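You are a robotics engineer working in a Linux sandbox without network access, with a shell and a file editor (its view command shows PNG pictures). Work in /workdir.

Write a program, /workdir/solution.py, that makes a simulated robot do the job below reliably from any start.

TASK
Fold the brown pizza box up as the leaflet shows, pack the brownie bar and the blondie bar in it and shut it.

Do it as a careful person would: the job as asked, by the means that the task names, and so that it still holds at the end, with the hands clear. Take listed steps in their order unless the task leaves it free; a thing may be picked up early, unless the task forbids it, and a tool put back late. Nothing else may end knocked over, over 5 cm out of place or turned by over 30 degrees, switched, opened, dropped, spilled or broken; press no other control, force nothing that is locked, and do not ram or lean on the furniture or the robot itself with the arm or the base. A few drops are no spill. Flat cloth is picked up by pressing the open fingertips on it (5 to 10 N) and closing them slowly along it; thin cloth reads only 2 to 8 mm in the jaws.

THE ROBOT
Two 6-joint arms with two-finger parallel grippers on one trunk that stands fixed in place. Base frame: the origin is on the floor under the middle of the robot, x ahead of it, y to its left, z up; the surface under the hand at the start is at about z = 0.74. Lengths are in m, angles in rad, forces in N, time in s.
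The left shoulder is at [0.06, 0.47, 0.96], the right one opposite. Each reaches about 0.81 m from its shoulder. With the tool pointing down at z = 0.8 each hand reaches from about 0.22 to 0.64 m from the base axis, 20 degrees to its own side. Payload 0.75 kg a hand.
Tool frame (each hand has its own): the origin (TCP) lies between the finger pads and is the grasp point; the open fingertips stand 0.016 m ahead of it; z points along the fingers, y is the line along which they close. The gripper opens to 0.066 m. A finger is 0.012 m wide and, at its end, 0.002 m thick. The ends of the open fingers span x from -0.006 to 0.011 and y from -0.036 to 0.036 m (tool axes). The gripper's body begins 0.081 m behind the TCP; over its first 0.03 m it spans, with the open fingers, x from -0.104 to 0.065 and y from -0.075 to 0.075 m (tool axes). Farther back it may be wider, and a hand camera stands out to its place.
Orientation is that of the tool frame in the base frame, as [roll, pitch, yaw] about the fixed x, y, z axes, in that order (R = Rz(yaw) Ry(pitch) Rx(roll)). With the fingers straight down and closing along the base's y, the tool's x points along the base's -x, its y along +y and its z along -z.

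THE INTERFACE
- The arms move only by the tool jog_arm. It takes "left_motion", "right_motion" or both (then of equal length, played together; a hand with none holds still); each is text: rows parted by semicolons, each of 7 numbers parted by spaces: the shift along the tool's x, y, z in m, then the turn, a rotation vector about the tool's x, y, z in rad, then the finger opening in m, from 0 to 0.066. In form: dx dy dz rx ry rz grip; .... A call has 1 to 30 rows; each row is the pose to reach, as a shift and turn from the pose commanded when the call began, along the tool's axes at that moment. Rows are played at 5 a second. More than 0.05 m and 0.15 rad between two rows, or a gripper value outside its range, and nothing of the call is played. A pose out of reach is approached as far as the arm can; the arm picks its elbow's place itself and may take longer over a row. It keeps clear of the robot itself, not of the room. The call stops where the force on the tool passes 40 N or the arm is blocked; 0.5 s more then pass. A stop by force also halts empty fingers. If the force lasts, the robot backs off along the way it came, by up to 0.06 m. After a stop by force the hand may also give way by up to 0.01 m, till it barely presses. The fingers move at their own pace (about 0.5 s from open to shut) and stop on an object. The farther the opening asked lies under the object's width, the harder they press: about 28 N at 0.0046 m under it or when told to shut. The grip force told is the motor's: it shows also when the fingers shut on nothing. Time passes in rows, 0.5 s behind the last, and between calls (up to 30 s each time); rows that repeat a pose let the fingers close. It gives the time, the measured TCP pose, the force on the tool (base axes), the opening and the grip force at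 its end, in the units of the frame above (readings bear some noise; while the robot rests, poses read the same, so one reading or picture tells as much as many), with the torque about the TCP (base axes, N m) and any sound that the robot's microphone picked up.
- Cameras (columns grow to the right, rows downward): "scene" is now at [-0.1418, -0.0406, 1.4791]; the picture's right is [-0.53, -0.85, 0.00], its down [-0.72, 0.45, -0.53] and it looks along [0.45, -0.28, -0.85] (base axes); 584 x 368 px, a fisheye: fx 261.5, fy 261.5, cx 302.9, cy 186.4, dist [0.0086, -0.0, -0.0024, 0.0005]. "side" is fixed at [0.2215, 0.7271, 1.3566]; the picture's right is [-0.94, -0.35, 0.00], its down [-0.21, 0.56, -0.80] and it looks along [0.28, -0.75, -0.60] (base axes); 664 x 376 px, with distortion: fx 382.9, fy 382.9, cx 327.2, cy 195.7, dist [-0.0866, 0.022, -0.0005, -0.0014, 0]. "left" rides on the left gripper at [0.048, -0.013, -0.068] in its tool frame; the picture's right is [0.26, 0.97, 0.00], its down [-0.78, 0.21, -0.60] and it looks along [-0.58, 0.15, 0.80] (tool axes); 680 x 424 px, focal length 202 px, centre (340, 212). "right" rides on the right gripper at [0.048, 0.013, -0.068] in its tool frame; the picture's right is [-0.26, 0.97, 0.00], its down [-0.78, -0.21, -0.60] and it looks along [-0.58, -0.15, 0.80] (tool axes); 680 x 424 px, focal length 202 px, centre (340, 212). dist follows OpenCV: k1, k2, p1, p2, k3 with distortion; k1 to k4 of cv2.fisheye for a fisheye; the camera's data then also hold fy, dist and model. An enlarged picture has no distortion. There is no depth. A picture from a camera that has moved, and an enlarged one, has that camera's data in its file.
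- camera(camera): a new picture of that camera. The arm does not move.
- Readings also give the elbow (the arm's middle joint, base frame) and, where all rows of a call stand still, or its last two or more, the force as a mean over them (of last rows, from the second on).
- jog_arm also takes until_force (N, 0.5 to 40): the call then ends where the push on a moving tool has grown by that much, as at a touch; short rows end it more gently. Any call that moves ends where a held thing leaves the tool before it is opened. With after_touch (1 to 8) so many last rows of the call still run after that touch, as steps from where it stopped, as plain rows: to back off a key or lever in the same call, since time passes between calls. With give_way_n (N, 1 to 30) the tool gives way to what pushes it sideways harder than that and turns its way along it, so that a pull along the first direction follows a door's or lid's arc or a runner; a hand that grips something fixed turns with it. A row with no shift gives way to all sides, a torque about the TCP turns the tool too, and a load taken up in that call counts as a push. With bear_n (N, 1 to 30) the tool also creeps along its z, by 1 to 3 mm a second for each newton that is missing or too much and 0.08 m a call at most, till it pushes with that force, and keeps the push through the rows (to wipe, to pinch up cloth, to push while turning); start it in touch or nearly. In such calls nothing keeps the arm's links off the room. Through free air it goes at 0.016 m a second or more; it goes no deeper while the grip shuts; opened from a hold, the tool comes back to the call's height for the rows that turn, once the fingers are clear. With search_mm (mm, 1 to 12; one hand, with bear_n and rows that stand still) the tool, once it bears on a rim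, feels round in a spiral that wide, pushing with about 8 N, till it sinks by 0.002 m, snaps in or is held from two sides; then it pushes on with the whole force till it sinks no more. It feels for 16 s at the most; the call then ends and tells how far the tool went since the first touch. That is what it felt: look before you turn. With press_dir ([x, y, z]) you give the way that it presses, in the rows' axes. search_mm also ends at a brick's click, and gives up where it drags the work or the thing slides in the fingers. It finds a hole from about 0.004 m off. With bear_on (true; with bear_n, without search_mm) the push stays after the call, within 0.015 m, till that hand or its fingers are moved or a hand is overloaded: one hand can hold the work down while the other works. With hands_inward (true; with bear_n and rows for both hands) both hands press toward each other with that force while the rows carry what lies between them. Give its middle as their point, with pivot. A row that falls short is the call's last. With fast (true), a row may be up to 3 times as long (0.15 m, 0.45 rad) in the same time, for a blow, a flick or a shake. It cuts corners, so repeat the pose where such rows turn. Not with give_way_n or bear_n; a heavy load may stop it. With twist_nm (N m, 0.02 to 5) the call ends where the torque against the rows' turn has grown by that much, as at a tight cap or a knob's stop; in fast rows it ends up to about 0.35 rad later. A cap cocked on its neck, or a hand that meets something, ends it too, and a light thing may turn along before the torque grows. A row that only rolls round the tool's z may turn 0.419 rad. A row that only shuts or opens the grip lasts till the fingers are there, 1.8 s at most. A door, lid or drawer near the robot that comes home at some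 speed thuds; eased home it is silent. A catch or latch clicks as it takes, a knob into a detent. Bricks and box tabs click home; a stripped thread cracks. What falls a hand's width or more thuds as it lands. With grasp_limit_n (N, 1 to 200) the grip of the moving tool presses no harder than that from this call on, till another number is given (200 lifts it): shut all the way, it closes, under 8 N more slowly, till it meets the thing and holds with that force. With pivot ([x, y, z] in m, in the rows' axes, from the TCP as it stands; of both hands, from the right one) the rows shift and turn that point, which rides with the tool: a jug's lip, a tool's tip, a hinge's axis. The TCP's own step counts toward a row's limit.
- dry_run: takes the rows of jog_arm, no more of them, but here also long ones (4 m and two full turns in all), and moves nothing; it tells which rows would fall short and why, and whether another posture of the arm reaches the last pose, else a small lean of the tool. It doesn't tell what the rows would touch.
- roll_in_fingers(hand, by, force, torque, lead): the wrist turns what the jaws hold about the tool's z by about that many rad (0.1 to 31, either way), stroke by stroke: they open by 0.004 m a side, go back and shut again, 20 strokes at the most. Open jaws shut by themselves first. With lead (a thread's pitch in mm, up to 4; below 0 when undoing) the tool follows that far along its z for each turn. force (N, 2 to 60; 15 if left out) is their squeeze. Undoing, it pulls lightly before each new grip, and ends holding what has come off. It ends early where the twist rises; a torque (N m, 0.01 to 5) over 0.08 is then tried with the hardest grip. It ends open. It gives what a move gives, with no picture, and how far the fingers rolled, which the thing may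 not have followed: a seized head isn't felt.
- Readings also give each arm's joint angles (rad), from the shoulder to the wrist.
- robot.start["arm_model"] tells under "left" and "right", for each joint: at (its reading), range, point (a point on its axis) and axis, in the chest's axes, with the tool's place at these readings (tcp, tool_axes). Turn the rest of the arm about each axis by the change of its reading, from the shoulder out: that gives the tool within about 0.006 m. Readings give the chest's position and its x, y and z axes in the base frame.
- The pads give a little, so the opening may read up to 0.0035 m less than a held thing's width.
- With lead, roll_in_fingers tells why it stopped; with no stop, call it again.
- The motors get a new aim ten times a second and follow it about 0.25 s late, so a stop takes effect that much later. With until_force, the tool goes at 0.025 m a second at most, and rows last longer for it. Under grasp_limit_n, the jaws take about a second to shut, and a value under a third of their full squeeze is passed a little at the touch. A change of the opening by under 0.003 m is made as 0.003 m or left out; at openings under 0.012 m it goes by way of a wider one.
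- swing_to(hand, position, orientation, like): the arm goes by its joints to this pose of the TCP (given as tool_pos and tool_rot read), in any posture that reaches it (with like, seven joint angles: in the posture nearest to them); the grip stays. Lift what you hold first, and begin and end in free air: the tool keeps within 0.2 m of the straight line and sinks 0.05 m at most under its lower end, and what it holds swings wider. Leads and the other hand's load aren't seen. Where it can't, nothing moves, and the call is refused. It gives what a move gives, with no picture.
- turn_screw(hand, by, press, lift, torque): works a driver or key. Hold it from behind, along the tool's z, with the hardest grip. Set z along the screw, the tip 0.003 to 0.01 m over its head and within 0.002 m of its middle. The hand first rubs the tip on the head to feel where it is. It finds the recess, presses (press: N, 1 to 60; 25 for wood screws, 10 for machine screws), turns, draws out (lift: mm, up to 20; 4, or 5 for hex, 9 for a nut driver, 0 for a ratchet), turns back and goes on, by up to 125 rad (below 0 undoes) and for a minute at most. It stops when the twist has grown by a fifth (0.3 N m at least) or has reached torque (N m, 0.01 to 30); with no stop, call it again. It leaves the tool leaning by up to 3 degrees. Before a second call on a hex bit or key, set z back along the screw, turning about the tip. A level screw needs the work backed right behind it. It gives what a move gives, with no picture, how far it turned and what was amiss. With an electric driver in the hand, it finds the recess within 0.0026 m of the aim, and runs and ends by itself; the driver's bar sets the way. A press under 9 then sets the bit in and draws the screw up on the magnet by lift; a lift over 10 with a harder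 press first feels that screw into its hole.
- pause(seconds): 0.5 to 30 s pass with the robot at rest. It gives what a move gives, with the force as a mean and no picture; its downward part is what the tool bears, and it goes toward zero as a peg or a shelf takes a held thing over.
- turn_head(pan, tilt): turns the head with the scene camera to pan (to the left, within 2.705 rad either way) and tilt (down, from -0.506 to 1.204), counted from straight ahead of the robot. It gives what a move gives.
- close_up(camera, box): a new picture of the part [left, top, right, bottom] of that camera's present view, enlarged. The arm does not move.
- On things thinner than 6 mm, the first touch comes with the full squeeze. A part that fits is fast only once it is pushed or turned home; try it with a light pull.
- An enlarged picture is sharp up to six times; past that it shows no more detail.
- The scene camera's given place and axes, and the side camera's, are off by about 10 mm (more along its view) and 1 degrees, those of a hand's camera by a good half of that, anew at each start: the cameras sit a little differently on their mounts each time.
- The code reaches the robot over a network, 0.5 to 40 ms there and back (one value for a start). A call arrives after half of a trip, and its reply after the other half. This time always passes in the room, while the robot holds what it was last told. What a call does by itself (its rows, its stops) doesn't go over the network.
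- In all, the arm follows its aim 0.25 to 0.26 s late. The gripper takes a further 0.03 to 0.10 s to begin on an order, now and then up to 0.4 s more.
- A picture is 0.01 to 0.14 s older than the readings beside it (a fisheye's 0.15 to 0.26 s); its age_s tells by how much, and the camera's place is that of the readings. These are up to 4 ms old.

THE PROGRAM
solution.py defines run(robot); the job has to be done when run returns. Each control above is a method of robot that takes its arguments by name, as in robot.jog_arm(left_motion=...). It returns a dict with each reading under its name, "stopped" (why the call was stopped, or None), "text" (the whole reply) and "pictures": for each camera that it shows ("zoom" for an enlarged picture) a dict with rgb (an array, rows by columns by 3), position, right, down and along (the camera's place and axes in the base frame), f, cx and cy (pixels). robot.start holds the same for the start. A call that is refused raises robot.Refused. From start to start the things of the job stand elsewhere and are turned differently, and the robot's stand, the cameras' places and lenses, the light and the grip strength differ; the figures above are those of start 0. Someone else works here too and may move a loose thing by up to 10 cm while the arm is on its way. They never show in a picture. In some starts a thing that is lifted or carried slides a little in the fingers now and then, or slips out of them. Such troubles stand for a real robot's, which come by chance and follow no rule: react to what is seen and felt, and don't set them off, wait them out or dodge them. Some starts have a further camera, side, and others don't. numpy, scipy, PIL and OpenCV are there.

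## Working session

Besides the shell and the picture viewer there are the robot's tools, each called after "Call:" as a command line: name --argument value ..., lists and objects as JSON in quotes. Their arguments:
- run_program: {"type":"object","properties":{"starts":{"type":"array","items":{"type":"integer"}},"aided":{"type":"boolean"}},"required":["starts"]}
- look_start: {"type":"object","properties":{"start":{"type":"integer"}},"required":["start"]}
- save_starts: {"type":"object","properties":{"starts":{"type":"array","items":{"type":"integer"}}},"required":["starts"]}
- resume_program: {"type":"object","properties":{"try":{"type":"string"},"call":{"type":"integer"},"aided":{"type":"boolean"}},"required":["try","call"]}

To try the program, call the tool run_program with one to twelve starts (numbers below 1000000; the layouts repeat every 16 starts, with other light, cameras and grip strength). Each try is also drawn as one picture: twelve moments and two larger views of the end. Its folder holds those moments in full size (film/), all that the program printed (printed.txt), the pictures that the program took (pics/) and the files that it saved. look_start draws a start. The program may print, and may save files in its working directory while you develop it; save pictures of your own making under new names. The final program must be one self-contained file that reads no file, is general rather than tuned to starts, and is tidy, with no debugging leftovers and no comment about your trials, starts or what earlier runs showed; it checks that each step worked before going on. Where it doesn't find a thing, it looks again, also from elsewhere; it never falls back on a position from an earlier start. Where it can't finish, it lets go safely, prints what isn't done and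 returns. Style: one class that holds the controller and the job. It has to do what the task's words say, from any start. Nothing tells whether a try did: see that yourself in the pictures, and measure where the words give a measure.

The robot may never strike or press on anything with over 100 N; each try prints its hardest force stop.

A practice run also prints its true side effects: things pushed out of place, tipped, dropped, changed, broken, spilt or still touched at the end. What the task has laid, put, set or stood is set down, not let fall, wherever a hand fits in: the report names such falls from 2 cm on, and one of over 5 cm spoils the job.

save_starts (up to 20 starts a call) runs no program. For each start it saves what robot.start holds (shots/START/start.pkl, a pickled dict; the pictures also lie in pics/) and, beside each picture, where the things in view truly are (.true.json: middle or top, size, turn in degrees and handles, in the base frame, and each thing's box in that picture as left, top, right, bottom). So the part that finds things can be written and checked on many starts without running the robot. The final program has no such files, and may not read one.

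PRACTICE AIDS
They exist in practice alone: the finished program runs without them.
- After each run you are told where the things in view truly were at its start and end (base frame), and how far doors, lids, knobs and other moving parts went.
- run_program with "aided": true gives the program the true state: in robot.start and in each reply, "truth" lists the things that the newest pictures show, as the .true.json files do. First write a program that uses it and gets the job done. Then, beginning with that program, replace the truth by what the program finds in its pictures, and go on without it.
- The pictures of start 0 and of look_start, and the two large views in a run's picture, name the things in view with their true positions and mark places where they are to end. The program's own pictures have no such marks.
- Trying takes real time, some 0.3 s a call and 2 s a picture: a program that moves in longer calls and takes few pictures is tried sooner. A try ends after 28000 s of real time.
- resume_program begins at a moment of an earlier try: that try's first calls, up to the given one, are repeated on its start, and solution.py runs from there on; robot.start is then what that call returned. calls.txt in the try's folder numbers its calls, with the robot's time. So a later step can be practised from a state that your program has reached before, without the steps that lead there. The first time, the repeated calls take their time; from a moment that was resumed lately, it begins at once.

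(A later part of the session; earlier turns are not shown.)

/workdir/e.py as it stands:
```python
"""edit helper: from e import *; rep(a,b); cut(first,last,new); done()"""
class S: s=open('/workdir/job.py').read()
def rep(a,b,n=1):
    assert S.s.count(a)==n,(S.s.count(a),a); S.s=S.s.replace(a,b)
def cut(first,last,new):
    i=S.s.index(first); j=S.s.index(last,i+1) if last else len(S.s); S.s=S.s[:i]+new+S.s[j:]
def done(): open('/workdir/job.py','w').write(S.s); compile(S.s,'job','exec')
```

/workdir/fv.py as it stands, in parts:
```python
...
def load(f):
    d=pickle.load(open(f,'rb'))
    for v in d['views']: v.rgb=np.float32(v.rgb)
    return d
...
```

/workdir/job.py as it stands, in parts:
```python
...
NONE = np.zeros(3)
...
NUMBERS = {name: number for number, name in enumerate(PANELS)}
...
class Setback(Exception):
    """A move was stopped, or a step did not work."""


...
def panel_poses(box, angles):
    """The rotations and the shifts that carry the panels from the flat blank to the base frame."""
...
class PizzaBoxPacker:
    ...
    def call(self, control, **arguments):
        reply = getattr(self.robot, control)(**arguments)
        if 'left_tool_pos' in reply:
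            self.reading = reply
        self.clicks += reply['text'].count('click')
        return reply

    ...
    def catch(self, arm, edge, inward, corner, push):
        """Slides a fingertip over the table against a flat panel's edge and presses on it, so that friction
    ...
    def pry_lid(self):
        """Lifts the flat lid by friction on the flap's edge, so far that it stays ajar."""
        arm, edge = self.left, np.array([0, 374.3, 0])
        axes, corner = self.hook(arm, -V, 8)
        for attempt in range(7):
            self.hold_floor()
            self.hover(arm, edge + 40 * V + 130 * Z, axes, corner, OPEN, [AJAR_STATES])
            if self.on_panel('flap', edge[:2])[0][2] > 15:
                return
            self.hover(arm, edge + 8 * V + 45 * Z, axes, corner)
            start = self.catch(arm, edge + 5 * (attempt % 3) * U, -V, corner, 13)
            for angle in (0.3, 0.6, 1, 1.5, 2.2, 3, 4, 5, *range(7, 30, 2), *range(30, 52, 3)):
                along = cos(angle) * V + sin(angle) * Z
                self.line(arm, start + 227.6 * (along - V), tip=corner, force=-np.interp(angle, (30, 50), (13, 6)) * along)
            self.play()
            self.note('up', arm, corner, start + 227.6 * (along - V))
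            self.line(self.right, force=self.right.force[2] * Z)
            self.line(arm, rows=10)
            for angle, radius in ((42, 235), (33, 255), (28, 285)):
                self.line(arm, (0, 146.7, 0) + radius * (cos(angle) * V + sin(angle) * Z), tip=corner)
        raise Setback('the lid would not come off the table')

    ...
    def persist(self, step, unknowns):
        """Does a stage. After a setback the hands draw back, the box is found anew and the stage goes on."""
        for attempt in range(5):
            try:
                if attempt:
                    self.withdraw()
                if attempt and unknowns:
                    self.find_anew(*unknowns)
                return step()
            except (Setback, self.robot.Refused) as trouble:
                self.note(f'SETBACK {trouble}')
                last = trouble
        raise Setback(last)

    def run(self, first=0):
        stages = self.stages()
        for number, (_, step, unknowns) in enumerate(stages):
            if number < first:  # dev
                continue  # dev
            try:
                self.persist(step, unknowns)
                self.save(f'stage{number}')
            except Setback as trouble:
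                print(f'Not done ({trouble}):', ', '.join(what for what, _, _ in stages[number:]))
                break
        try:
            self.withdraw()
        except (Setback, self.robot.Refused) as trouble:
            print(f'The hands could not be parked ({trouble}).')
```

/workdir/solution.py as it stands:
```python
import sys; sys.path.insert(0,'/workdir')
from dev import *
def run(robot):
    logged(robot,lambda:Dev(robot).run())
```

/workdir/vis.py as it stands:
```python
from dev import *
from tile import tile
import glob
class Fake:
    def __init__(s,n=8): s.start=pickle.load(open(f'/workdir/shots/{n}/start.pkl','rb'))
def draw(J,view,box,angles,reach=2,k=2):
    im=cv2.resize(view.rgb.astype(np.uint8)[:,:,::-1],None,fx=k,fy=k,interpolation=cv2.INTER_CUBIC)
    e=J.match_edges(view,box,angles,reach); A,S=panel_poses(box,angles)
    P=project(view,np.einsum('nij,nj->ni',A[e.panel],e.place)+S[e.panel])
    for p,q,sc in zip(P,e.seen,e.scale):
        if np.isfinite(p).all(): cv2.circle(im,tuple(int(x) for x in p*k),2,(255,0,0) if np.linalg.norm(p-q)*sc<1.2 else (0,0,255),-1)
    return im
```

```bash
cd /workdir && cat dev.py; cat lg.py; cat fv.py
```

```text
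"""dev harness: truth, checkpoints"""
import pickle,sys,time,os,traceback
from job import *
np.set_printoptions(precision=1,suppress=True,linewidth=220)
def nm(n):
    n=n.replace('brown pizza box ','').replace('left','near').replace('right','far').replace('lid wing','wing').replace('lid flap','flap')
    return {'front wall':'front','wall top':'top','inner wall':'inner','back wall':'back'}.get(n,n)
SHORT=lambda n:''.join(w[0] for w in n.split()).upper() if ' ' in n else n
def where():
    f=sys._getframe(1); names=[]
    while f: names.append(f.f_code.co_name); f=f.f_back
    return '/'.join([n for n in names if n not in('note_lean','solve','queue','line','play','settle','call','jog_arm','travel','swing','rise','warn','persist','run','bend','hover') and n[0] not in '_<'][:2])
class Dev(PizzaBoxPacker):
    d=np.zeros(3)
    def __init__(s,robot,state=None):
        s.mock=(type(robot).__name__=='Mock'); s.n=0; s.truth={}; s.shots=[]; s.shown={}
        super().__init__(robot); s.absorb(robot.start)
        if state:
            s.__dict__.update(pickle.load(open('/workdir/runs/'+state+'.pkl','rb'))); s.shown={}; s.absorb(robot.start); s.mock=(type(robot).__name__=='Mock')
            if s.mock:
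                for a in s.arms: robot.put(a.name,a.sent)
                s.reading=robot.st
            s.n0=s.n
    def resync(s):
        for a in s.arms: a.aim=s.joints(a); a.sent=a.aim-JOINT_SAG; a.force=NONE; a.grip=1000*s.reading[a.name+'_grip_width']
        if not s.mock: s.angles.update(s.true_angles())
    def absorb(s,r):
        for t in r.get('truth') or []: s.truth[nm(t['name'])]=t
    def call(s,control,**a):
        s.n+=1; r=super().call(control,**a); s.absorb(r)
        if r.get('stopped'): print('STOPPED',s.n,where(),r['stopped'][:90])
        if not s.mock:
            if control=='jog_arm':
                for a_ in s.arms:
                    F=np.array(r[a_.name+'_force'])
                    if np.linalg.norm(F)>33: print('HIGH',s.n,where(),a_.name,F.round(),a_.force.round())
            if (L:=s.truth.get('leaflet')):
                c=np.array([*L['centre'][:2],L['yaw']/200])
                if abs(c-s.__dict__.setdefault('leaf',c)).max()>.002: print('LEAFLET moved',s.n,where(),(c-s.leaf)*1000); s.leaf=c
            for l in r.get('text','').split('\n'):
                if 'lick' in l or 'thud' in l: print('SOUND',s.n,l[:100])
        if control=='jog_arm' and ('short' in r.get('text','') or 'clear' in r.get('text','')): print('TEXT',[l for l in r['text'].split('\n') if 'short' in l or 'clear' in l])
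        return r
    def save(s,name):
        print('CHECKPOINT',name,'call',s.n,'t',s.reading['clock'],'cpu',round(time.process_time()),flush=True)
        pickle.dump({k:v for k,v in s.__dict__.items() if k not in('robot','reading','shots')},open(name+'.pkl','wb'))
    def true_box(s):
        t=s.truth['brown pizza box']; y=t['yaw']; a=None
        for n in('back','front'):
            if n in s.truth and a is None:
                ax=s.truth[n]['axis']; a=np.degrees(np.arctan2(ax[1],ax[0])); a=(a+90)%180-90
        y=y+90*np.round((a-y)/90)
        if abs(a-y)<.6: y=a
        return np.array([t['centre'][0]*1000,t['centre'][1]*1000,y])
    def true_angles(s): return {n:s.truth[n]['now'] for n in PANELS if n in s.truth and 'now' in s.truth[n]}
    def fit(s,views,box,angles,*a):
        if s.mock: return SimpleNamespace(views=views,box=s.box,angles=s.angles,good=200,expected=200,share=1,score=1,cover=0)
        return super().fit(views,box,angles,*a)
    def box_view(s): return s.overview if s.mock else super().box_view()
    def queue(s,arm,joints,grip,force):
        super().queue(arm,joints,grip,NONE if s.mock else force); arm.force=force
        if s.mock and not s.__dict__.get('quick'):
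            from mock import cloud
            from scipy.spatial import cKDTree
            G=np.stack(np.meshgrid(np.arange(-142,143,6.),np.arange(-204,376,6.),[0.]),-1).reshape(-1,3); k=blank_panel(G).astype(int)-1; G,k=G[k>=0],k[k>=0]
            A,S=panel_poses(s.box,s.angles); P=np.einsum('nij,nj->ni',A[k],G)+S[k]
            d,i=cKDTree(P).query(cloud(joints+arm.offsets,arm.sign,grip,False)); j=d.argmin()
            if d[j]<6: print('WARN box',arm.name,list(PANELS)[k[i[j]]].replace(' ','_'),round(d[j]),where())
    def find_bar(s,view,name,*a):
        t=s.truth.get(name+' bar'); tr=t and np.array([*np.array(t['centre'][:2])*1000,t['yaw']])
        if s.mock:
            B=s.__dict__.setdefault('mbars',{})
            if a[1]==150: B[name]=a[0]; print('WARN moved',name,a[0],s.robot.calls)
            return B.get(name,tr)
        p=super().find_bar(view,name,*a)
        if t and p is not None and abs(tr-p).max()>8: print('   true-seen',tr-p)
        return p
    def holds_bar(s,arm): return (s.mock and sys._getframe(1).f_code.co_name!='withdraw') or super().holds_bar(arm)
    def opening(s,arm): return s.mock and {'roll_inner_wall':5,'grip_bar':45}.get(sys._getframe(1).f_code.co_name) or super().opening(arm)
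    def find_fingers(s,*a):
        if not s.mock: return super().find_fingers(*a)
    def adjust(s,*a):
        if s.mock: return 0
        return super().adjust(*a)
    def calibrate(s):
        super().calibrate()
        for arm in s.arms: print('  ',np.degrees(arm.offsets),arm.mount[:3],np.degrees(arm.mount[3:]))
    def find_box(s,view,turns,state):
        if s.mock: return SimpleNamespace(score=1,share=1,place=s.true_box() if turns==90 else s.box)
        return super().find_box(view,turns,state)
    def free_places(s,*a):
        if not s.mock: return super().free_places(*a)
        top=s.from_above
        def clean(*b):
            t=top(*b); x,y=np.moveaxis(t.places,-1,0); on=(x+y>250)&(x-y<872+(s.robot.n!=9)*100) if s.robot.n in(3,9,14) else (y>-500)&(x>230)
            t.light=1.*on; t.yellow=t.red=0*t.light
            for n in BARS:
                p=s.find_bar(None,n,0,0); t.light[(abs((t.places-p[:2])@turn(Z,p[2])[:2,:2])<BAR[:2]/2+6).all(-1)]=0
            return t
        s.from_above=clean; r=super().free_places(*a); del s.from_above; return r
    def interpret(s,views,choices,slack):
        if s.mock and choices:
            f=sys._getframe(3); f=f.f_back if f.f_code.co_name=='hover' else f; who=f.f_code.co_name; k=next(iter(choices[0][0])); n=f.f_locals.get('attempt',0)
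            s.angles.update({'pry':{k if k!='front' else 'inner':25*n},'crease_side':{k:85},'raise_front':{'front':50},
                'pry_lid':{'flap':26*n,'lid':7*n},'raise_back':dict(back=30,lid=8,flap=0)}.get(who,choices[0][0]))
        return super().interpret(views,choices,slack)
    def note_miss(s,arm,d):
        if d>14: print('MISS',s.n,where(),arm.name,round(d))
    def note_lean(s,arm,m):
        d=np.degrees(np.linalg.norm(m[3:])/30); k=(arm.name,where()); L=s.__dict__.setdefault('leans',{})
        if d>L.get(k,0)+3: L[k]=d; print('WARN lean',arm.name,round(d),round(np.linalg.norm(m[:3]),1),where())
    def note_fit(s,views,fit,choices,slack):
        if s.mock: return
        small=[SimpleNamespace(**{**vars(v),'rgb':np.float16(v.rgb)}) for v in views]
        pickle.dump(dict(views=small,choices=choices,slack=slack,locked=s.locked,box=s.truth and s.true_box(),angles=s.true_angles(),est=s.box.copy(),est_angles=dict(s.angles),who=where()),open(f'fit{s.n:03d}.pkl','wb'))
        o=[f'  fit#{s.n} {sys._getframe(3).f_code.co_name} {fit.good}/{fit.expected}','' if fit.share>=.5 else 'UNSURE','dbox',fit.box-s.box]
        if s.truth:
            A=s.true_angles(); o+=['true-fit',s.true_box()-fit.box,' '.join(f'{SHORT(k)}:{fit.angles[k]:.0f}/{A[k]:.0f}' for k in A if abs(fit.angles[k]-A[k])>2.5 or abs(fit.angles[k]-s.angles[k])>4)]
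        else: o+=[' '.join(f'{SHORT(k)}:{v:.0f}' for k,v in fit.angles.items() if abs(v-s.angles[k])>4)]
        print(*o,flush=True)
    def note(s,tag,arm=None,tip=TIP,goal=None):
        o=[tag]
        if arm is not None:
            p=s.pose(arm,tip)[0]; o+=[p] if goal is None else ['err',p-goal]
        if s.truth:
            A=s.true_angles(); o.append(' '.join(f'{SHORT(k)}={v:.0f}' for k,v in A.items() if abs(v-s.shown.get(k,0))>1.5))
            s.shown.update({k:v for k,v in A.items() if abs(v-s.shown.get(k,0))>1.5})
            d=s.true_box()-s.box
            if abs(d-s.d).max()>1.0: o+=['BOX',d]; s.d=d
            if s.truth['brown pizza box'].get('tilt'): o+=['TILT',s.truth['brown pizza box']['tilt']]
        print(*o,flush=True)
def logged(robot,f):
    if type(robot).__name__=='Mock': return f()
    import contextlib
    with open('log.txt','w',buffering=1) as o,contextlib.redirect_stdout(o):
        try: f()
        except Exception: traceback.print_exc(file=o); raise
    L=open('log.txt').read().split('\n'); print(sum('SETBACK' in l for l in L),'setbacks',*[l for l in L if 'Not done' in l])
"""lg.py RUNGLOB [first-last stage]: compact log; fits only where a fold is off by >9 deg or unsure"""
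import sys,re,glob
lo,hi=(map(int,sys.argv[2].split('-')) if len(sys.argv)>2 else (0,9))
quiet=len(sys.argv)>3
for d in sorted(glob.glob('/workdir/runs/'+sys.argv[1]+'*')):
    print('==',d.split('/')[-1]); st=0
    for l in open(d+'/log.txt'):
        l=re.sub(r'\s+',' ',l.strip()); l=l.replace('[ ','[').replace('. ',' ').replace('.]',']').replace(' ]',']')
        if l.startswith('CHECKPOINT'):
            st=int(l.split()[1][5:])+1
            if lo<=st-1<=hi: print(l)
            continue
        if not lo<=st<=hi: continue
        if re.match(r'\d+ of \d+|level|lag|true-seen|\[',l): continue
        if l.startswith('fit#'):
            bad=[m for m in re.findall(r'(\w+):(-?\d+)/(-?\d+)',l) if abs(int(m[1])-int(m[2]))>9]
            if not bad and 'UNSURE' not in l: continue
            l=' '.join(l.split()[:3])+(' UNSURE ' if 'UNSURE' in l else ' ')+' '.join(f'{a}:{b}/{c}' for a,b,c in bad)
        elif quiet and not re.match('SETBACK|STOPPED|LEAFLET|Not done|Trace|The |.*Error',l): continue
        print(' ',re.sub(r' BOX \[.*?\]','',l)[:150])
"""fv.py RUN:n ... : views of a fit dump with overlay (blue good edges); T=1 starts from the truth"""
from vis import *
def load(f):
    d=pickle.load(open(f,'rb'))
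    for v in d['views']: v.rgb=np.float32(v.rgb)
    return d
def setup(d):
    J=PizzaBoxPacker(Fake(0)); J.box=d['est']; J.angles=dict(d['est_angles']); J.locked=d['locked']; return J
def overlay(J,v,box,angles,k=1.5):
    im=cv2.resize(np.uint8(np.clip(v.rgb*220,0,255))[:,:,::-1],None,fx=k,fy=k,interpolation=cv2.INTER_CUBIC)
    poses=panel_poses(box,angles); e=J.match_edges(v,poses,2)
    for p in project(v,edge_points(poses)):
        if np.isfinite(p).all() and abs(p).max()<3000: cv2.circle(im,tuple(int(x) for x in p*k),1,(0,0,255),-1)
    for p,m in zip(project(v,e.points),e.misses):
        if abs(m)<1.2: cv2.circle(im,tuple(int(x) for x in p*k),2,(255,0,0),-1)
    return im
if __name__=='__main__':
    ims=[]
    for a in sys.argv[1:]:
        r,n=a.split(':'); d=load(f'runs/{r}/fit{int(n):03d}.pkl'); J=setup(d); A=d['angles']
        if os.environ.get('T'): J.angles.update(A); d['choices']=()
        f=J.interpret(d['views'],d['choices'],d['slack'])
        print(a,f.good,f.expected,round(f.cover),round(f.score),d['box']-f.box,' '.join(f'{SHORT(k)}:{f.angles[k]:.0f}/{A[k]:.0f}' for k in A if abs(f.angles[k]-A[k])>3))
        ims+=[overlay(J,v,f.box,f.angles) for v in f.views]
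    tile(ims,cols=2,w=900,h=540)
```

```bash
cd /workdir && cat > t30.py <<'E'
import glob,re,pickle,numpy as np
from job import *
for d in sorted(glob.glob('runs/07[167]_*')+glob.glob('runs/06[69]_*')):
    o=[]
    try: L=open(d+'/log.txt').read().split('\n')
    except: continue
    for i,l in enumerate(L):
        if l.startswith('up err'):
            for m in L[i+1:i+3]:
                k=re.match(r'\s+fit#(\d+)',m)
                if k:
                    f=pickle.load(open(f'{d}/fit{int(k[1]):03d}.pkl','rb')); A=f['angles']
                    ax,sh=(p[NUMBERS['flap']] for p in panel_poses(NONE,A))
                    o.append(f"{(ax@(0,374.3,.9)+sh)[2]-740:.0f}({A['back']:.0f},{A['lid']:.0f},{A['flap']:.0f})"); break
        if l.startswith('pinched'): o.append('P')
        if l.startswith('SETBACK'): o.append('SB')
    print(d[5:],*o)
E
python3 t30.py
```

```text
066_start64 5(0,-0,6) 31(0,4,18) P
066_start65 1(0,-0,0) 6(0,-0,6) 35(0,4,24) P
066_start66 6(0,-0,7) 35(0,4,24) P SB SB SB SB SB
066_start67 5(0,-0,5) 35(0,4,25) P
066_start69 1(0,-0,0) 4(0,-0,4) 36(0,4,24) P
066_start72 1(0,-0,0) 35(0,4,24) P
066_start73 4(0,-0,4) 32(0,3,25) P
066_start75 6(0,-0,6) 38(0,4,26) P
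066_start76 3(0,-0,3) 36(0,4,25) P
066_start77 4(0,-0,4) 35(0,4,23) P
066_start78 SB 7(0,-0,8) 30(0,4,17) P SB SB SB SB SB
066_start79 3(0,-0,2) 32(0,3,25) P
069_start49 SB SB 5(0,-0,4) 32(0,4,18) P
069_start65 2(0,0,-0) 35(0,8,1) P
069_start66 6(0,-0,6) 32(0,3,25) P
069_start78 6(0,-0,7) 36(0,4,25) P
069_start80 2(0,-0,1) 32(0,7,1) P
069_start81 6(0,-0,7) 34(0,4,24) P
069_start82 1(0,-0,0) 1(0,-0,0) 4(0,-0,4) 36(0,4,24) P SB SB SB SB SB
069_start83 4(0,-0,4) 36(0,4,24) P
069_start84 4(0,-0,4) 30(0,4,18) P
069_start85 6(0,-0,7) 36(0,4,25) P
069_start86 2(0,-0,1) 20(0,4,1) P
069_start87 4(0,-0,4) 35(0,4,23) P
071_start82 5(0,-0,5) 31(0,3,24) P
071_start88 5(0,-0,5) 37(0,4,25) P
071_start89 4(0,-0,4) 36(0,4,25) P
071_start90 SB SB SB SB SB
071_start91 7(0,-0,7) 35(0,4,23) SB P
071_start92 2(0,-0,1) 32(0,3,25) P
071_start93 5(0,-0,5) 36(0,4,25) P
071_start94 5(0,-0,6) 37(0,4,26) P
071_start95 4(0,-0,4) 37(0,4,25) P
071_start96 4(0,-0,4) 37(0,4,25) P
071_start97 5(0,-0,6) 35(0,4,25) P
071_start99 1(0,-0,0) 6(0,-0,7) 33(0,4,23) P
076_start100 11(0,2,0) 27(0,9,-12) P
076_start101 6(0,-0,7) 32(0,3,24) P
076_start102 1(0,-0,-0) 6(0,-0,7) 27(0,4,12) P SB P
076_start103 1(0,-0,-0) 5(0,-0,5) 34(0,4,22) P
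076_start104 6(0,-0,6) 33(0,3,26) P
076_start105 5(0,-0,5) 31(0,3,23) P
076_start106 4(0,-0,4) 38(0,4,26) P
076_start107 6(0,-0,6) 35(0,4,25) P
076_start108 1(0,-0,0) 7(0,-0,8) 25(0,4,12) P
076_start109 5(0,-0,5) 25(0,4,10) P
076_start110 SB SB 6(0,-0,6) 37(0,4,26) P
076_start111 7(0,-0,7) 36(0,4,25) P
077_start112 6(0,-0,6) 33(0,4,24) P
077_start113 15(0,-0,18) SB SB 29(2,2,19) P
077_start114 5(0,-0,6) 37(0,4,27) P
077_start115 SB 1(0,-0,0) 6(0,-0,6) 37(0,4,26) P
077_start116 7(0,-0,8) 37(0,4,26) P
077_start117 6(0,-0,6) 36(0,4,24) P
077_start118 1(0,-0,-0) 5(0,-0,6) 29(0,3,21) P
077_start119 5(0,-0,4) 28(0,4,16) P
077_start121 6(0,-0,7) 35(0,4,24) P
077_start122 6(0,-0,6) 37(0,4,25) P
077_start126 7(0,-0,7) 29(0,4,17) P
077_start127 1(0,-0,0) 1(0,0,-1) 1(0,-0,0) 1(0,0,-1) 1(0,-0,-0) 1(0,-0,-0) SB 1(0,-0,1) 36(0,4,24) P
```

```bash
cd /workdir && sed -n '/CHECKPOINT stage4/,/CHECKPOINT stage5/p' runs/077_start127/log.txt | cut -c1-150; echo; sed -n '/CHECKPOINT stage2/,/CHECKPOINT stage3/p' runs/077_start115/log.txt | cut -c1-150
```

```text
CHECKPOINT stage4 call 205 t 444.1 cpu 27
lag [-6.  -2.6 -0. ] top=87 inner=93 FBE=87 BOX [12.  4.  0.] TILT 1
lag [-1.2  0.9 -0. ]  BOX [8. 0. 0.] TILT 1
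  fit#220 drag 987/1045  dbox [4.9 0.3 0. ] true-fit [ 4.1 -0.3 -0.2] 
  fit#223 hover 575/637  dbox [-2.9  2.2 -0. ] true-fit [ 7.1 -2.5 -0.2] 
firmed [ 2.  0. 31.] [ -0.9 -92.1  55.5]  BOX [ 8.3 -3.4 -0.2]
hold 21 [-0. -1. 23.] [  1.5 -20.1   4. ] 
  fit#230 hover 536/548  dbox [ 2.  -0.2  0. ] true-fit [ 6.3 -2.1 -0.2] NBE:89/86
  fit#233 hover 489/507  dbox [0.5 0.5 0. ] true-fit [ 6.6 -2.8 -0.2] NBE:89/86
level 1.3 
caught err [ 0.3 -8.6  4.8] 
up err [-4.7 -3.7 -2.5] 
  fit#240 hover 535/549  dbox [ 0.9 -0.2 -0.1] true-fit [ 6.4 -2.9 -0.2] NBE:90/86
  fit#243 hover 480/496  dbox [0.7 0.4 0.1] true-fit [ 6.6 -3.4 -0.2] NBE:89/86
level 1.5  BOX [ 7.3 -3.7 -0.2]
caught err [-1.2 -0.9  2.6] 
up err [-6.1 -3.1 -2.6] 
  fit#250 hover 537/552  dbox [ 1.4 -0.4 -0.2] true-fit [ 5.9 -2.3 -0.1] NBE:90/86
  fit#253 hover 480/501  dbox [0.2 0.3 0. ] true-fit [ 6.3 -2.8 -0.1] NBE:89/86
level 1.3 
caught err [2.4 7.4 1.5] 
up err [-6.7 -3.4 -5.6] 
  fit#260 hover 533/549  dbox [ 0.7 -0.5 -0. ] true-fit [ 6.4 -2.6 -0.1] NBE:89/86
  fit#263 hover 472/492  dbox [0.5 0.  0. ] true-fit [ 6.6 -2.8 -0.1] NBE:89/86
level 1.3 
caught err [ 1.  -0.7  2.1] 
up err [-5.4 -3.5 -4.9] 
  fit#270 hover 529/546  dbox [ 1.3 -1.2 -0.3] true-fit [ 6.  -2.8 -0.4] NBE:89/86
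  fit#273 hover 478/500  dbox [0.4 0.4 0. ] true-fit [ 6.3 -3.3 -0.4] NBE:89/86
level 1.4 
caught err [ 3.1 -0.8  2.1] 
up err [-2.5 -4.4 -3.2] 
  fit#280 hover 535/554  dbox [ 0.6 -1.1 -0.3] true-fit [ 6.2 -2.5 -0.1] NBE:89/86
  fit#283 hover 481/500  dbox [0.6 0.2 0. ] true-fit [ 6.4 -2.8 -0.2] NBE:89/86
level 1.4 
caught err [3.3 5.8 1.5] 
up err [-6.6 -3.8 -6.9] 
  fit#290 hover 540/554  dbox [ 0.9 -0.3 -0.1] true-fit [ 6.1 -2.7 -0. ] NBE:89/86
  fit#293 hover 481/504  dbox [0.5 0.3 0. ] true-fit [ 6.3 -3.2 -0.1] NBE:89/86
level 1.0 
caught err [2.6 6.9 1.4] 
up err [-1.9 -4.3 -4.5] 
SETBACK the lid would not come off the table 
box 0.91 [418.  -40.    9.2]  BOX [ 8.  -7.3 -0.6]
  fit#315 find_anew 1013/1075  dbox [ 3.4  2.6 -0.2] true-fit [ 3.6 -0.6 -0.4] 
  fit#318 hover 585/641  dbox [-2.6  1.9 -0.1] true-fit [ 6.2 -2.5 -0.3] 
firmed [ 6.  3. 30.] [  0.9 -91.5  55.7]  BOX [ 7.2 -3.4 -0.3]
hold 21 [-1. -2. 21.] [  0.9 -18.7   4.1] 
  fit#325 hover 536/556  dbox [ 0.3 -1.4 -0.1] true-fit [ 6.9 -2.  -0.3] 
  fit#328 hover 505/523  dbox [0.8 0.9 0. ] true-fit [ 6.8 -2.9 -0.3] 
level 1.2 
caught err [0.6 9.  1.2] 
up err [-5.8 -2.4 -5.3] 
  fit#335 hover 537/557  dbox [ 0.5 -0.8 -0. ] true-fit [ 6.9 -2.5 -0.2] NBE:89/86
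  fit#338 hover 488/508  dbox [0.5 0.7 0. ] true-fit [ 7.  -3.3 -0.3] NBE:89/86
level 1.5 
caught err [ 0.4 -0.9  1.6] 
up err [-6.3 -1.2 -6.2] back=13 lid=27 flap=47
  fit#345 hover 523/553  dbox [0.2 0.9 0.1] true-fit [ 7.5 -3.5 -0.4] flap:29/24 NBE:89/86
pinched [ -1.8 335.7  33.2] back=0 lid=6 flap=42
held [ -2.4  67.4 248.7] back=90 lid=9 flap=-19 FBE=90 NBE=90 BOX [ 3.   2.7 -0.4] TILT 1
  fit#353 raise_back 731/763  dbox [-4.   3.5  0. ] true-fit [ 6.9 -1.8  0.2] back:27/28 lid:8/7 flap:4/3 NBE:89/86
CHECKPOINT stage5 call 353 t 742.4 cpu 53

CHECKPOINT stage2 call 194 t 347.9 cpu 24
  fit#197 pry 578/656  dbox [-1.4  0.1 -0.1] true-fit [-0.3  8.5  0.2] top:-7/-0 inner:4/0
level -2.8 back=0 FS=81 FFE=77 BOX [0.5 9.2 0.2]
caught err [-5.2  2.1 -2. ] 
lift err [-24.8  45.5   1.5] FS=79 FFE=112
scoop err [-6.6  7.2  1.6] FS=77 FFE=90
  fit#204 pry 592/671  dbox [0.6 1.3 0.1] true-fit [-0.1  8.   0.2] top:-8/0 inner:9/-0 FS:78/77
level -2.6 FFE=77
caught err [-4.7  0.2 -2.2] 
lift err [1.3 2.3 4.3] top=14 inner=15 BOX [1.5 9.8 0.7]
scoop err [-5.2  6.7  0.5] top=-1 inner=-0 FFE=89
  fit#211 pry 593/692  dbox [1.1 1.3 0.3] true-fit [0.5 8.5 0.5] top:-6/-1 inner:4/-0
level -2.8 FFE=77
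caught err [-3.4  0.3 -2.3] 
HIGH 214 pry/raise_front left [-3.  9. 33.] [  0.  -8. -25.]
lift err [ 0.6 -0.4 -0.7] top=11 inner=13
scoop err [-4.4  7.9 -0.8] top=-1 inner=0 FFE=95
  fit#218 pry 586/678  dbox [0.9 1.2 0.1] true-fit [0.2 8.3 0.4] top:-6/-1 inner:3/0
level -3.0 FFE=77
caught err [-0.1 -1.  -2.5] 
HIGH 221 pry/raise_front left [-2.  9. 32.] [  0.  -8. -25.]
lift err [0.3 3.9 1.8] top=12 inner=15
scoop err [-4.5  6.1  0.9] top=-1 inner=1 FFE=86
  fit#225 pry 585/677  dbox [0.9 0.8 0.2] true-fit [-0.2  8.5  0.2] top:-6/-1 inner:5/1
level -2.6 FFE=77 BOX [0.3 9.5 0.2]
caught err [-5.1  0.3 -2.3] 
HIGH 228 pry/raise_front left [-1.  9. 33.] [  0.  -8. -25.]
lift err [1.8 1.8 2.7] top=12 inner=15
HIGH 229 pry/raise_front left [-1.  4. 33.] [  0.  -2. -25.]
scoop err [-4.4  7.3 -0. ] top=-1 inner=1 FFE=91
  fit#232 pry 598/680  dbox [1.2 1.4 0.3] true-fit [ 0.1  8.1 -0.1] top:-7/-1 inner:11/1
level -3.0 FFE=77
caught err [-1.  -0.2 -2.5] 
HIGH 235 pry/raise_front left [-4. 11. 34.] [  0.  -8. -25.]
lift err [0.9 1.6 3.2] top=12 inner=16
scoop err [-4.6  7.2  0.1] top=1 inner=4 FFE=92
  fit#239 pry 583/669  dbox [0.8 0.6 0. ] true-fit [-0.2  8.5  0.5] top:-8/1 inner:9/4
level -0.6 FFE=77
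caught err [ 5.5  2.3 -0.2] 
HIGH 242 pry/raise_front left [-2.  8. 33.] [  0.  -8. -25.]
lift err [ 0.8 10.7  6.9] top=14 inner=32
scoop err [0.2 5.4 3.3] front=10 top=11 inner=51 back=2 TILT 2
SETBACK a panel would not come off the table  TILT 2
box 0.93 [390.   12.    8.1] front=-0 top=3 inner=29 back=0 BOX [-9.7 12.4  0.5]
  fit#261 find_anew 1310/1438  dbox [ 4.9  0.4 -0.1] true-fit [-2.9  6.6  0.5] front:5/-0 top:7/3 inner:6/29
hold 25 [-3.  2. 29.] [39.8 82.4  4.6]  BOX [-1.9  5.6  0.5]
  fit#266 pry 566/658  dbox [-2.6 -4.  -0.2] true-fit [0.7 9.6 0.8] front:4/0 top:3/3 inner:38/29
front up [  2.6 -94.8  72.8] front=67 top=11 inner=51 FFE=83 NFE=81 BOX [ 2.3 11.3  0.8]
  fit#272 raise_front 684/786  dbox [1.1 4.7 0.2] true-fit [1.2 6.6 0.6] front:37/35 inner:26/30
roll 1 42 [ 55.7 -82.7  60.4] front=82 top=14 inner=71 FS=78 FFE=91 NS=76 NFE=97 BOX [2.6 6.9 0.6]
back front=45 top=5 inner=37 FFE=77 NFE=77
roll 2 32 [ 55.2 -83.8  52.1] front=87 top=13 inner=86 FS=83 FFE=95 NS=83 NFE=95
roll 2 29 [ 52.5 -86.4  31.9] front=90 inner=123 FS=86 FFE=90 NS=86 NFE=90
STOPPED 280 sinks/roll_inner_wall stopped in row 9 (right hand): the held thing left the tool; the commanded pose is now the
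roll 2 14 [ 55.4 -89.3  19.1] top=39 inner=127
pinch 5.0 [ 56.  -93.   17.5] top=54 BOX [4.6 6.9 1.2]
SOUND 287 heard: click, click
pressed 6.2 [-62.9 -87.4  55.5] top=90 inner=91 FS=89 NS=89 BOX [4.6 8.9 1.2]
  fit#298 lock_front 1107/1188  dbox [6.3 2.3 0.6] true-fit [-0.7  6.5  0.6] front:92/90 top:51/88 inner:106/91 FS:89/89 FFE:83/90 NS:90/89 NFE:78/90
CHECKPOINT stage3 call 298 t 583.4 cpu 42
```

```bash
cd /workdir && cp job.py job_v8.py && cat > tmp/ed.py <<'E'
from e import *
rep("edge[:2])[0][2] > 15:","edge[:2])[0][2] > 19:")
rep("""            start = self.catch(arm, edge + 5 * (attempt % 3) * U, -V, corner, 13)
""","""            push = 13 + attempt // 2
            start = self.catch(arm, edge + 5 * (attempt % 3) * U, -V, corner, push)
""")
rep("force=-np.interp(angle, (30, 50), (13, 6)) * along)","force=-np.interp(angle, (30, 50), (push, 6)) * along)")
rep("""        reply = getattr(self.robot, control)(**arguments)
""","""        try:
            reply = getattr(self.robot, control)(**arguments)
        except self.robot.Refused as refusal:
            raise Setback(refusal) from refusal
""")
rep("""            except (Setback, self.robot.Refused) as trouble:
                self.note""","""            except (Setback, ValueError) as trouble:
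                self.note""")
rep("""        except (Setback, self.robot.Refused) as trouble:
            print(f'The hands""","""        except Setback as trouble:
            print(f'The hands""")
rep('''"""A move was stopped, or a step did not work."""''','''"""A move was stopped or refused, or a step did not work."""''')
rep('''"""Does a stage. After a setback the hands draw back, the box is found anew and the stage goes on."""''',
    '''"""Does a stage. After a setback, or a fit that cannot be solved, the hands draw back, the box is found
        anew and the stage goes on."""''')
done()
E
PYTHONPATH=. python3 tmp/ed.py && python3 build.py dev && cat mk.sh && ./mk.sh 0 9 14 2>&1 | tail -30
```

```text
#!/bin/bash
cd /workdir; printf '%s\n' "$@" | xargs -P2 -I{} sh -c 'python3 mock.py {} 2>&1 | tr -s " " > tmp/m{}.txt'
for n in "$@"; do echo "== $n"; grep -v "fold_ear 1[0-9] \|pry.* [3-9] call\|pry.* 1[0-9] call\|right flap\|\[407.7\|\[420.2" tmp/m$n.txt; done
== 0
hands pinch_fold/fold_ear 8 call 110 row 29 [440. 103. 761.] [468. -51. 789.] [([-104., 22., -81.]), ([ 35., 75., -108.])]
leaflet grip_bar/pick_bar 23 call 285 row 4 [ 321. 334. 1015.] [ 527. -301. 746.] [-104. -22. -81.]
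time 706 calls 326
== 9
WARN moved brownie [ 586. -208. 26.5] 52
hands pinch_fold/fold_ear 8 call 156 row 29 [440. 103. 761.] [468. -51. 789.] [([-104., 22., -81.]), ([ 35., 75., -108.])]
time 770 calls 372
== 14
WARN moved brownie [ 594. -220. 25.1] 52
hands pinch_fold/fold_ear 8 call 157 row 29 [440. 103. 761.] [468. -51. 789.] [([-104., 22., -81.]), ([ 35., 75., -108.])]
time 775 calls 373
```

```bash
cd /workdir && python3 build.py && diff <(grep -v '^\s*$' job.py) <(grep -v '^\s*$' solution.py) | grep -c '^<' && python3 -m pyflakes solution.py 2>&1 | head; grep -n "def settle" -A18 solution.py
```

```text
1687 lines; longest 134
41
python3.13: No module named pyflakes
438:    def settle(self, *arms, tries=2):
439-        """Plays the rows, which end in free air, and corrects what the arms fell short by."""
440-        def miss(arm, goal):
441-            return np.linalg.norm(self.pose(arm, TIP)[0] - self.pose(arm, TIP, goal)[0])
442-
443-        pending = [(arm, arm.aim) for arm in arms]
444-        for _ in range(tries):
445-            for arm, goal in pending:
446-                self.queue(arm, goal, arm.grip, NONE)
447-            self.play()
448-            for arm, goal in pending:
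449-                reached = self.joints(arm)
450-                arm.sent, arm.aim = arm.sent + reached - goal, reached
451-            pending = [(arm, goal) for arm, goal in pending if miss(arm, goal) > 1.5]
452-        if any(miss(arm, goal) > 40 for arm, goal in pending):
453-            raise Setback('an arm is off its course')
454-
455-    def facing(self, arm, fingers, closing):
456-        """Tool axes with the jaws along that line and the camera on the shoulder's side."""
```

Call:
run_program --starts '[128,129,130,131,132,133,134,135,136,137,138,139]'

```text
start 128: the program ran to its end; ended at 810 s after 383 calls; force stops 0; side effects: none; picture: runs/078_start128/film.png
truly, at the start (base frame, m): brown pizza box middle [0.379, -0.023, 0.741], turned 23.0 degrees; brownie bar middle [0.297, -0.291, 0.75], turned 17.0 degrees; brown pizza box inside top [0.379, -0.022, 0.742], turned 23.0 degrees; blondie bar middle [0.534, -0.29, 0.75], turned 3.0 degrees; brown pizza box left back ear middle [0.225, 0.041, 0.741], turned to 0.0 degrees (shut 90.0, open 0.0); brown pizza box back wall middle [0.331, 0.088, 0.741], turned to -0.0 degrees (shut 90.0, open 0.0); brown pizza box left side middle [0.272, -0.069, 0.741], turned to 0.0 degrees (shut 90.0, open 0.0); brown pizza box left lid wing middle [0.184, 0.156, 0.741], turned to 0.0 degrees (shut 90.0, open 0.0); brown pizza box lid middle [0.285, 0.195, 0.741], turned to 0.0 degrees (shut 90.0, open 0.0); brown pizza box right back ear middle [0.439, 0.133, 0.741], turned to 0.0 degrees (shut 90.0, open 0.0); brown pizza box left front ear middle [0.32, -0.181, 0.741], turned to -0.0 degrees (shut 90.0, open 0.0); brown pizza box right side middle [0.487, 0.023, 0.741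], turned to 0.0 degrees (shut 90.0, open 0.0); brown pizza box front wall middle [0.427, -0.134, 0.741], turned to -0.0 degrees (shut 90.0, open 0.0); brown pizza box inner wall middle [0.449, -0.186, 0.741], turned to -0.0 degrees (shut 90.0, open 0.0); brown pizza box wall top middle [0.438, -0.16, 0.741], turned to -0.0 degrees (shut 90.0, open 0.0); brown pizza box right lid wing middle [0.383, 0.242, 0.741], turned to 0.0 degrees (shut 90.0, open 0.0)
truly, at the end (base frame, m): brown pizza box middle [0.409, -0.044, 0.741], turned 11.0 degrees; brownie bar middle [0.408, -0.002, 0.752], turned 12.0 degrees; brown pizza box inside top [0.409, -0.042, 0.742], turned 11.0 degrees; blondie bar middle [0.421, -0.071, 0.752], turned 12.0 degrees; brown pizza box left front ear middle [0.367, -0.146, 0.767], turned to 89.6 degrees (shut 90.0, open 0.0); brown pizza box wall top middle [0.428, -0.134, 0.793], turned to 86.7 degrees (shut 90.0, open 0.0); brown pizza box front wall middle [0.428, -0.136, 0.767], turned to 89.5 degrees (shut 90.0, open 0.0); brown pizza box inner wall middle [0.427, -0.131, 0.768], turned to 92.4 degrees (shut 90.0, open 0.0); brown pizza box lid flap middle [0.426, -0.129, 0.767], turned to 88.9 degrees (shut 90.0, open 0.0); brown pizza box right front ear middle [0.488, -0.122, 0.767], turned to 89.6 degrees (shut 90.0, open 0.0); brown pizza box left lid wing middle [0.324, -0.061, 0.77], turned to 91.1 degrees (shut 90.0, open 0.0); brown pizza box left side middle [0.32, -0.062, 0.767], turned to 89.3 degrees (shut 90.0, open 0.0); brown pizza box lid middle [0.408, -0.04, 0.791], turned to 91.3 degrees (shut 90.0, open 0.0); brown pizza box back wall middle [0.39, 0.049, 0.767], turned to 90.0 degrees (shut 90.0, open 0.0); brown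 pizza box left back ear middle [0.328, 0.034, 0.767], turned to 89.6 degrees (shut 90.0, open 0.0); brown pizza box right back ear middle [0.453, 0.06, 0.767], turned to 89.6 degrees (shut 90.0, open 0.0)
truly, parts that move: brown pizza box left back ear turns from 90 (shut) to 0 (open) degrees: 0 at the start, -11.2 to 148.6 on the way, 89.6 at the end; brown pizza box back wall turns from 90 (shut) to 0 (open) degrees: -0 at the start, -0.9 to 90.5 on the way, 90 at the end; brown pizza box left side turns from 90 (shut) to 0 (open) degrees: 0 at the start, 0 to 143.2 on the way, 89.3 at the end; brown pizza box left lid wing turns from 90 (shut) to 0 (open) degrees: 0 at the start, 0 to 152.7 on the way, 91.1 at the end; brown pizza box lid turns from 90 (shut) to 0 (open) degrees: 0 at the start, -0.6 to 91.3 on the way, 91.3 at the end; brown pizza box right back ear turns from 90 (shut) to 0 (open) degrees: 0 at the start, -10.5 to 152.1 on the way, 89.6 at the end; brown pizza box left front ear turns from 90 (shut) to 0 (open) degrees: -0 at the start, -11.2 to 134.4 on the way, 89.6 at the end; brown pizza box right side turns from 90 (shut) to 0 (open) degrees: 0 at the start, 0 to 142.8 on the way, 89.3 at the end

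start 129: the program ran to its end; ended at 1146 s after 552 calls; force stops 1, the hardest at 40 N; side effects: none; picture: runs/078_start129/film.png
truly, at the start (base frame, m): brown pizza box middle [0.434, 0.038, 0.741], turned 12.0 degrees; brownie bar middle [0.328, -0.312, 0.75], turned 1.0 degrees; brown pizza box inside top [0.434, 0.039, 0.742], turned 12.0 degrees; blondie bar middle [0.521, -0.363, 0.75], turned 18.0 degrees; brown pizza box left side middle [0.319, 0.014, 0.741], turned to 0.0 degrees (shut 90.0, open 0.0); brown pizza box left back ear middle [0.295, 0.131, 0.741], turned to 0.0 degrees (shut 90.0, open 0.0); brown pizza box left front ear middle [0.345, -0.105, 0.741], turned to -0.0 degrees (shut 90.0, open 0.0); brown pizza box back wall middle [0.409, 0.156, 0.741], turned to -0.0 degrees (shut 90.0, open 0.0); brown pizza box front wall middle [0.459, -0.08, 0.741], turned to -0.0 degrees (shut 90.0, open 0.0); brown pizza box wall top middle [0.465, -0.108, 0.741], turned to -0.0 degrees (shut 90.0, open 0.0); brown pizza box inner wall middle [0.471, -0.135, 0.741], turned to -0.0 degrees (shut 90.0, open 0.0); brown pizza box left lid wing middle [0.278, 0.252, 0.741], turned to 0.0 degrees (shut 90.0, open 0.0); brown pizza box right side middle [0.548, 0.063, 0.741], turned to 0.0 degrees (shut 90.0, open 0.0); brown pizza box lid middle [0.384, 0.271, 0.741], turned to 0.0 degrees (shut 90.0, open 0.0); brown pizza box right back ear middle [0.523, 0.18, 0.741], turned to 0.0 degrees (shut 90.0, open 0.0); brown pizza box right front ear middle [0.573, -0.056, 0.741], turned to -0.0 degrees (shut 90.0, open 0.0)
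truly, at the end (base frame, m): brown pizza box middle [0.417, -0.132, 0.741], turned 1.0 degrees; brownie bar middle [0.406, -0.08, 0.752], turned 4.0 degrees; brown pizza box inside top [0.417, -0.131, 0.742], turned 1.0 degrees; blondie bar middle [0.413, -0.166, 0.752], turned -4.0 degrees; brown pizza box lid flap middle [0.415, 0.154, 0.87], turned to 85.5 degrees (shut 90.0, open 0.0); brown pizza box inner wall middle [0.418, -0.26, 0.778], turned to 74.3 degrees (shut 90.0, open 0.0); brown pizza box left front ear middle [0.351, -0.232, 0.771], turned to 77.4 degrees (shut 90.0, open 0.0); brown pizza box wall top middle [0.419, -0.278, 0.758], turned to 45.3 degrees (shut 90.0, open 0.0); brown pizza box front wall middle [0.418, -0.252, 0.749], turned to 17.1 degrees (shut 90.0, open 0.0); brown pizza box right front ear middle [0.485, -0.23, 0.771], turned to 77.8 degrees (shut 90.0, open 0.0); brown pizza box left side middle [0.322, -0.133, 0.767], turned to 80.4 degrees (shut 90.0, open 0.0); brown pizza box left lid wing middle [0.328, 0.08, 0.819], turned to 89.3 degrees (shut 90.0, open 0.0); brown pizza box lid middle [0.415, 0.089, 0.8], turned to 25.5 degrees (shut 90.0, open 0.0); brown pizza box right lid wing middle [0.502, 0.082, 0.819], turned to 91.3 degrees (shut 90.0, open 0.0); brown pizza box right side middle [0.512, -0.131, 0.767], turned to 81.1 degrees (shut 90.0, open 0.0); brown pizza box left back ear middle [0.348, -0.039, 0.771], turned to 86.0 degrees (shut 90.0, open 0.0)
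truly, parts that move: brown pizza box left side turns from 90 (shut) to 0 (open) degrees: 0 at the start, 0 to 141.2 on the way, 80.4 at the end; brown pizza box left back ear turns from 90 (shut) to 0 (open) degrees: 0 at the start, -7.2 to 149.8 on the way, 86 at the end; brown pizza box left front ear turns from 90 (shut) to 0 (open) degrees: -0 at the start, -7.2 to 134.6 on the way, 77.4 at the end; brown pizza box back wall turns from 90 (shut) to 0 (open) degrees: -0 at the start, -1.3 to 94.4 on the way, 8.6 at the end; brown pizza box front wall turns from 90 (shut) to 0 (open) degrees: -0 at the start, -0.2 to 93.1 on the way, 17.1 at the end; brown pizza box wall top turns from 90 (shut) to 0 (open) degrees: -0 at the start, -0 to 86.7 on the way, 45.3 at the end; brown pizza box inner wall turns from 90 (shut) to 0 (open) degrees: -0 at the start, -0 to 134.1 on the way, 74.3 at the end; brown pizza box left lid wing turns from 90 (shut) to 0 (open) degrees: 0 at the start, 0 to 152.7 on the way, 89.3 at the end
Not done (the box is not where it was): shutting the lid

start 130: the program ran to its end; ended at 849 s after 402 calls; force stops 0; side effects: none; picture: runs/078_start130/film.png
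truly, at the start (base frame, m): brown pizza box middle [0.359, -0.051, 0.741], turned 2.0 degrees; brownie bar middle [0.309, -0.322, 0.75], turned 11.0 degrees; brown pizza box inside top [0.359, -0.05, 0.742], turned 2.0 degrees; blondie bar middle [0.451, -0.327, 0.75], turned 1.0 degrees; brown pizza box left side middle [0.242, -0.055, 0.741], turned to 0.0 degrees (shut 90.0, open 0.0); brown pizza box left back ear middle [0.237, 0.064, 0.741], turned to 0.0 degrees (shut 90.0, open 0.0); brown pizza box back wall middle [0.354, 0.07, 0.741], turned to -0.0 degrees (shut 90.0, open 0.0); brown pizza box left front ear middle [0.247, -0.177, 0.741], turned to -0.0 degrees (shut 90.0, open 0.0); brown pizza box front wall middle [0.364, -0.171, 0.741], turned to -0.0 degrees (shut 90.0, open 0.0); brown pizza box wall top middle [0.365, -0.2, 0.741], turned to -0.0 degrees (shut 90.0, open 0.0); brown pizza box right side middle [0.476, -0.046, 0.741], turned to 0.0 degrees (shut 90.0, open 0.0); brown pizza box inner wall middle [0.366, -0.228, 0.741], turned to -0.0 degrees (shut 90.0, open 0.0); brown pizza box right back ear middle [0.471, 0.074, 0.741], turned to 0.0 degrees (shut 90.0, open 0.0); brown pizza box left lid wing middle [0.241, 0.186, 0.741], turned to 0.0 degrees (shut 90.0, open 0.0); brown pizza box lid middle [0.349, 0.187, 0.741], turned to 0.0 degrees (shut 90.0, open 0.0); brown pizza box right front ear middle [0.48, -0.168, 0.741], turned to -0.0 degrees (shut 90.0, open 0.0)
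truly, at the end (base frame, m): brown pizza box middle [0.405, -0.039, 0.741], turned 9.0 degrees; brownie bar middle [0.399, 0.004, 0.752], turned 10.0 degrees; brown pizza box inside top [0.404, -0.038, 0.742], turned 9.0 degrees; blondie bar middle [0.413, -0.067, 0.752], turned 10.0 degrees; brown pizza box wall top middle [0.42, -0.13, 0.793], turned to 86.8 degrees (shut 90.0, open 0.0); brown pizza box left front ear middle [0.359, -0.14, 0.767], turned to 89.6 degrees (shut 90.0, open 0.0); brown pizza box front wall middle [0.42, -0.132, 0.767], turned to 89.5 degrees (shut 90.0, open 0.0); brown pizza box inner wall middle [0.419, -0.127, 0.768], turned to 92.4 degrees (shut 90.0, open 0.0); brown pizza box lid flap middle [0.419, -0.125, 0.765], turned to 88.4 degrees (shut 90.0, open 0.0); brown pizza box right front ear middle [0.481, -0.12, 0.767], turned to 89.6 degrees (shut 90.0, open 0.0); brown pizza box left lid wing middle [0.319, -0.053, 0.769], turned to 91.5 degrees (shut 90.0, open 0.0); brown pizza box left side middle [0.315, -0.054, 0.767], turned to 89.5 degrees (shut 90.0, open 0.0); brown pizza box lid middle [0.404, -0.035, 0.79], turned to 91.9 degrees (shut 90.0, open 0.0); brown pizza box back wall middle [0.389, 0.054, 0.767], turned to 90.1 degrees (shut 90.0, open 0.0); brown pizza box left back ear middle [0.327, 0.042, 0.767], turned to 89.6 degrees (shut 90.0, open 0.0); brown pizza box right lid wing middle [0.49, -0.024, 0.769], turned to 91.1 degrees (shut 90.0, open 0.0)
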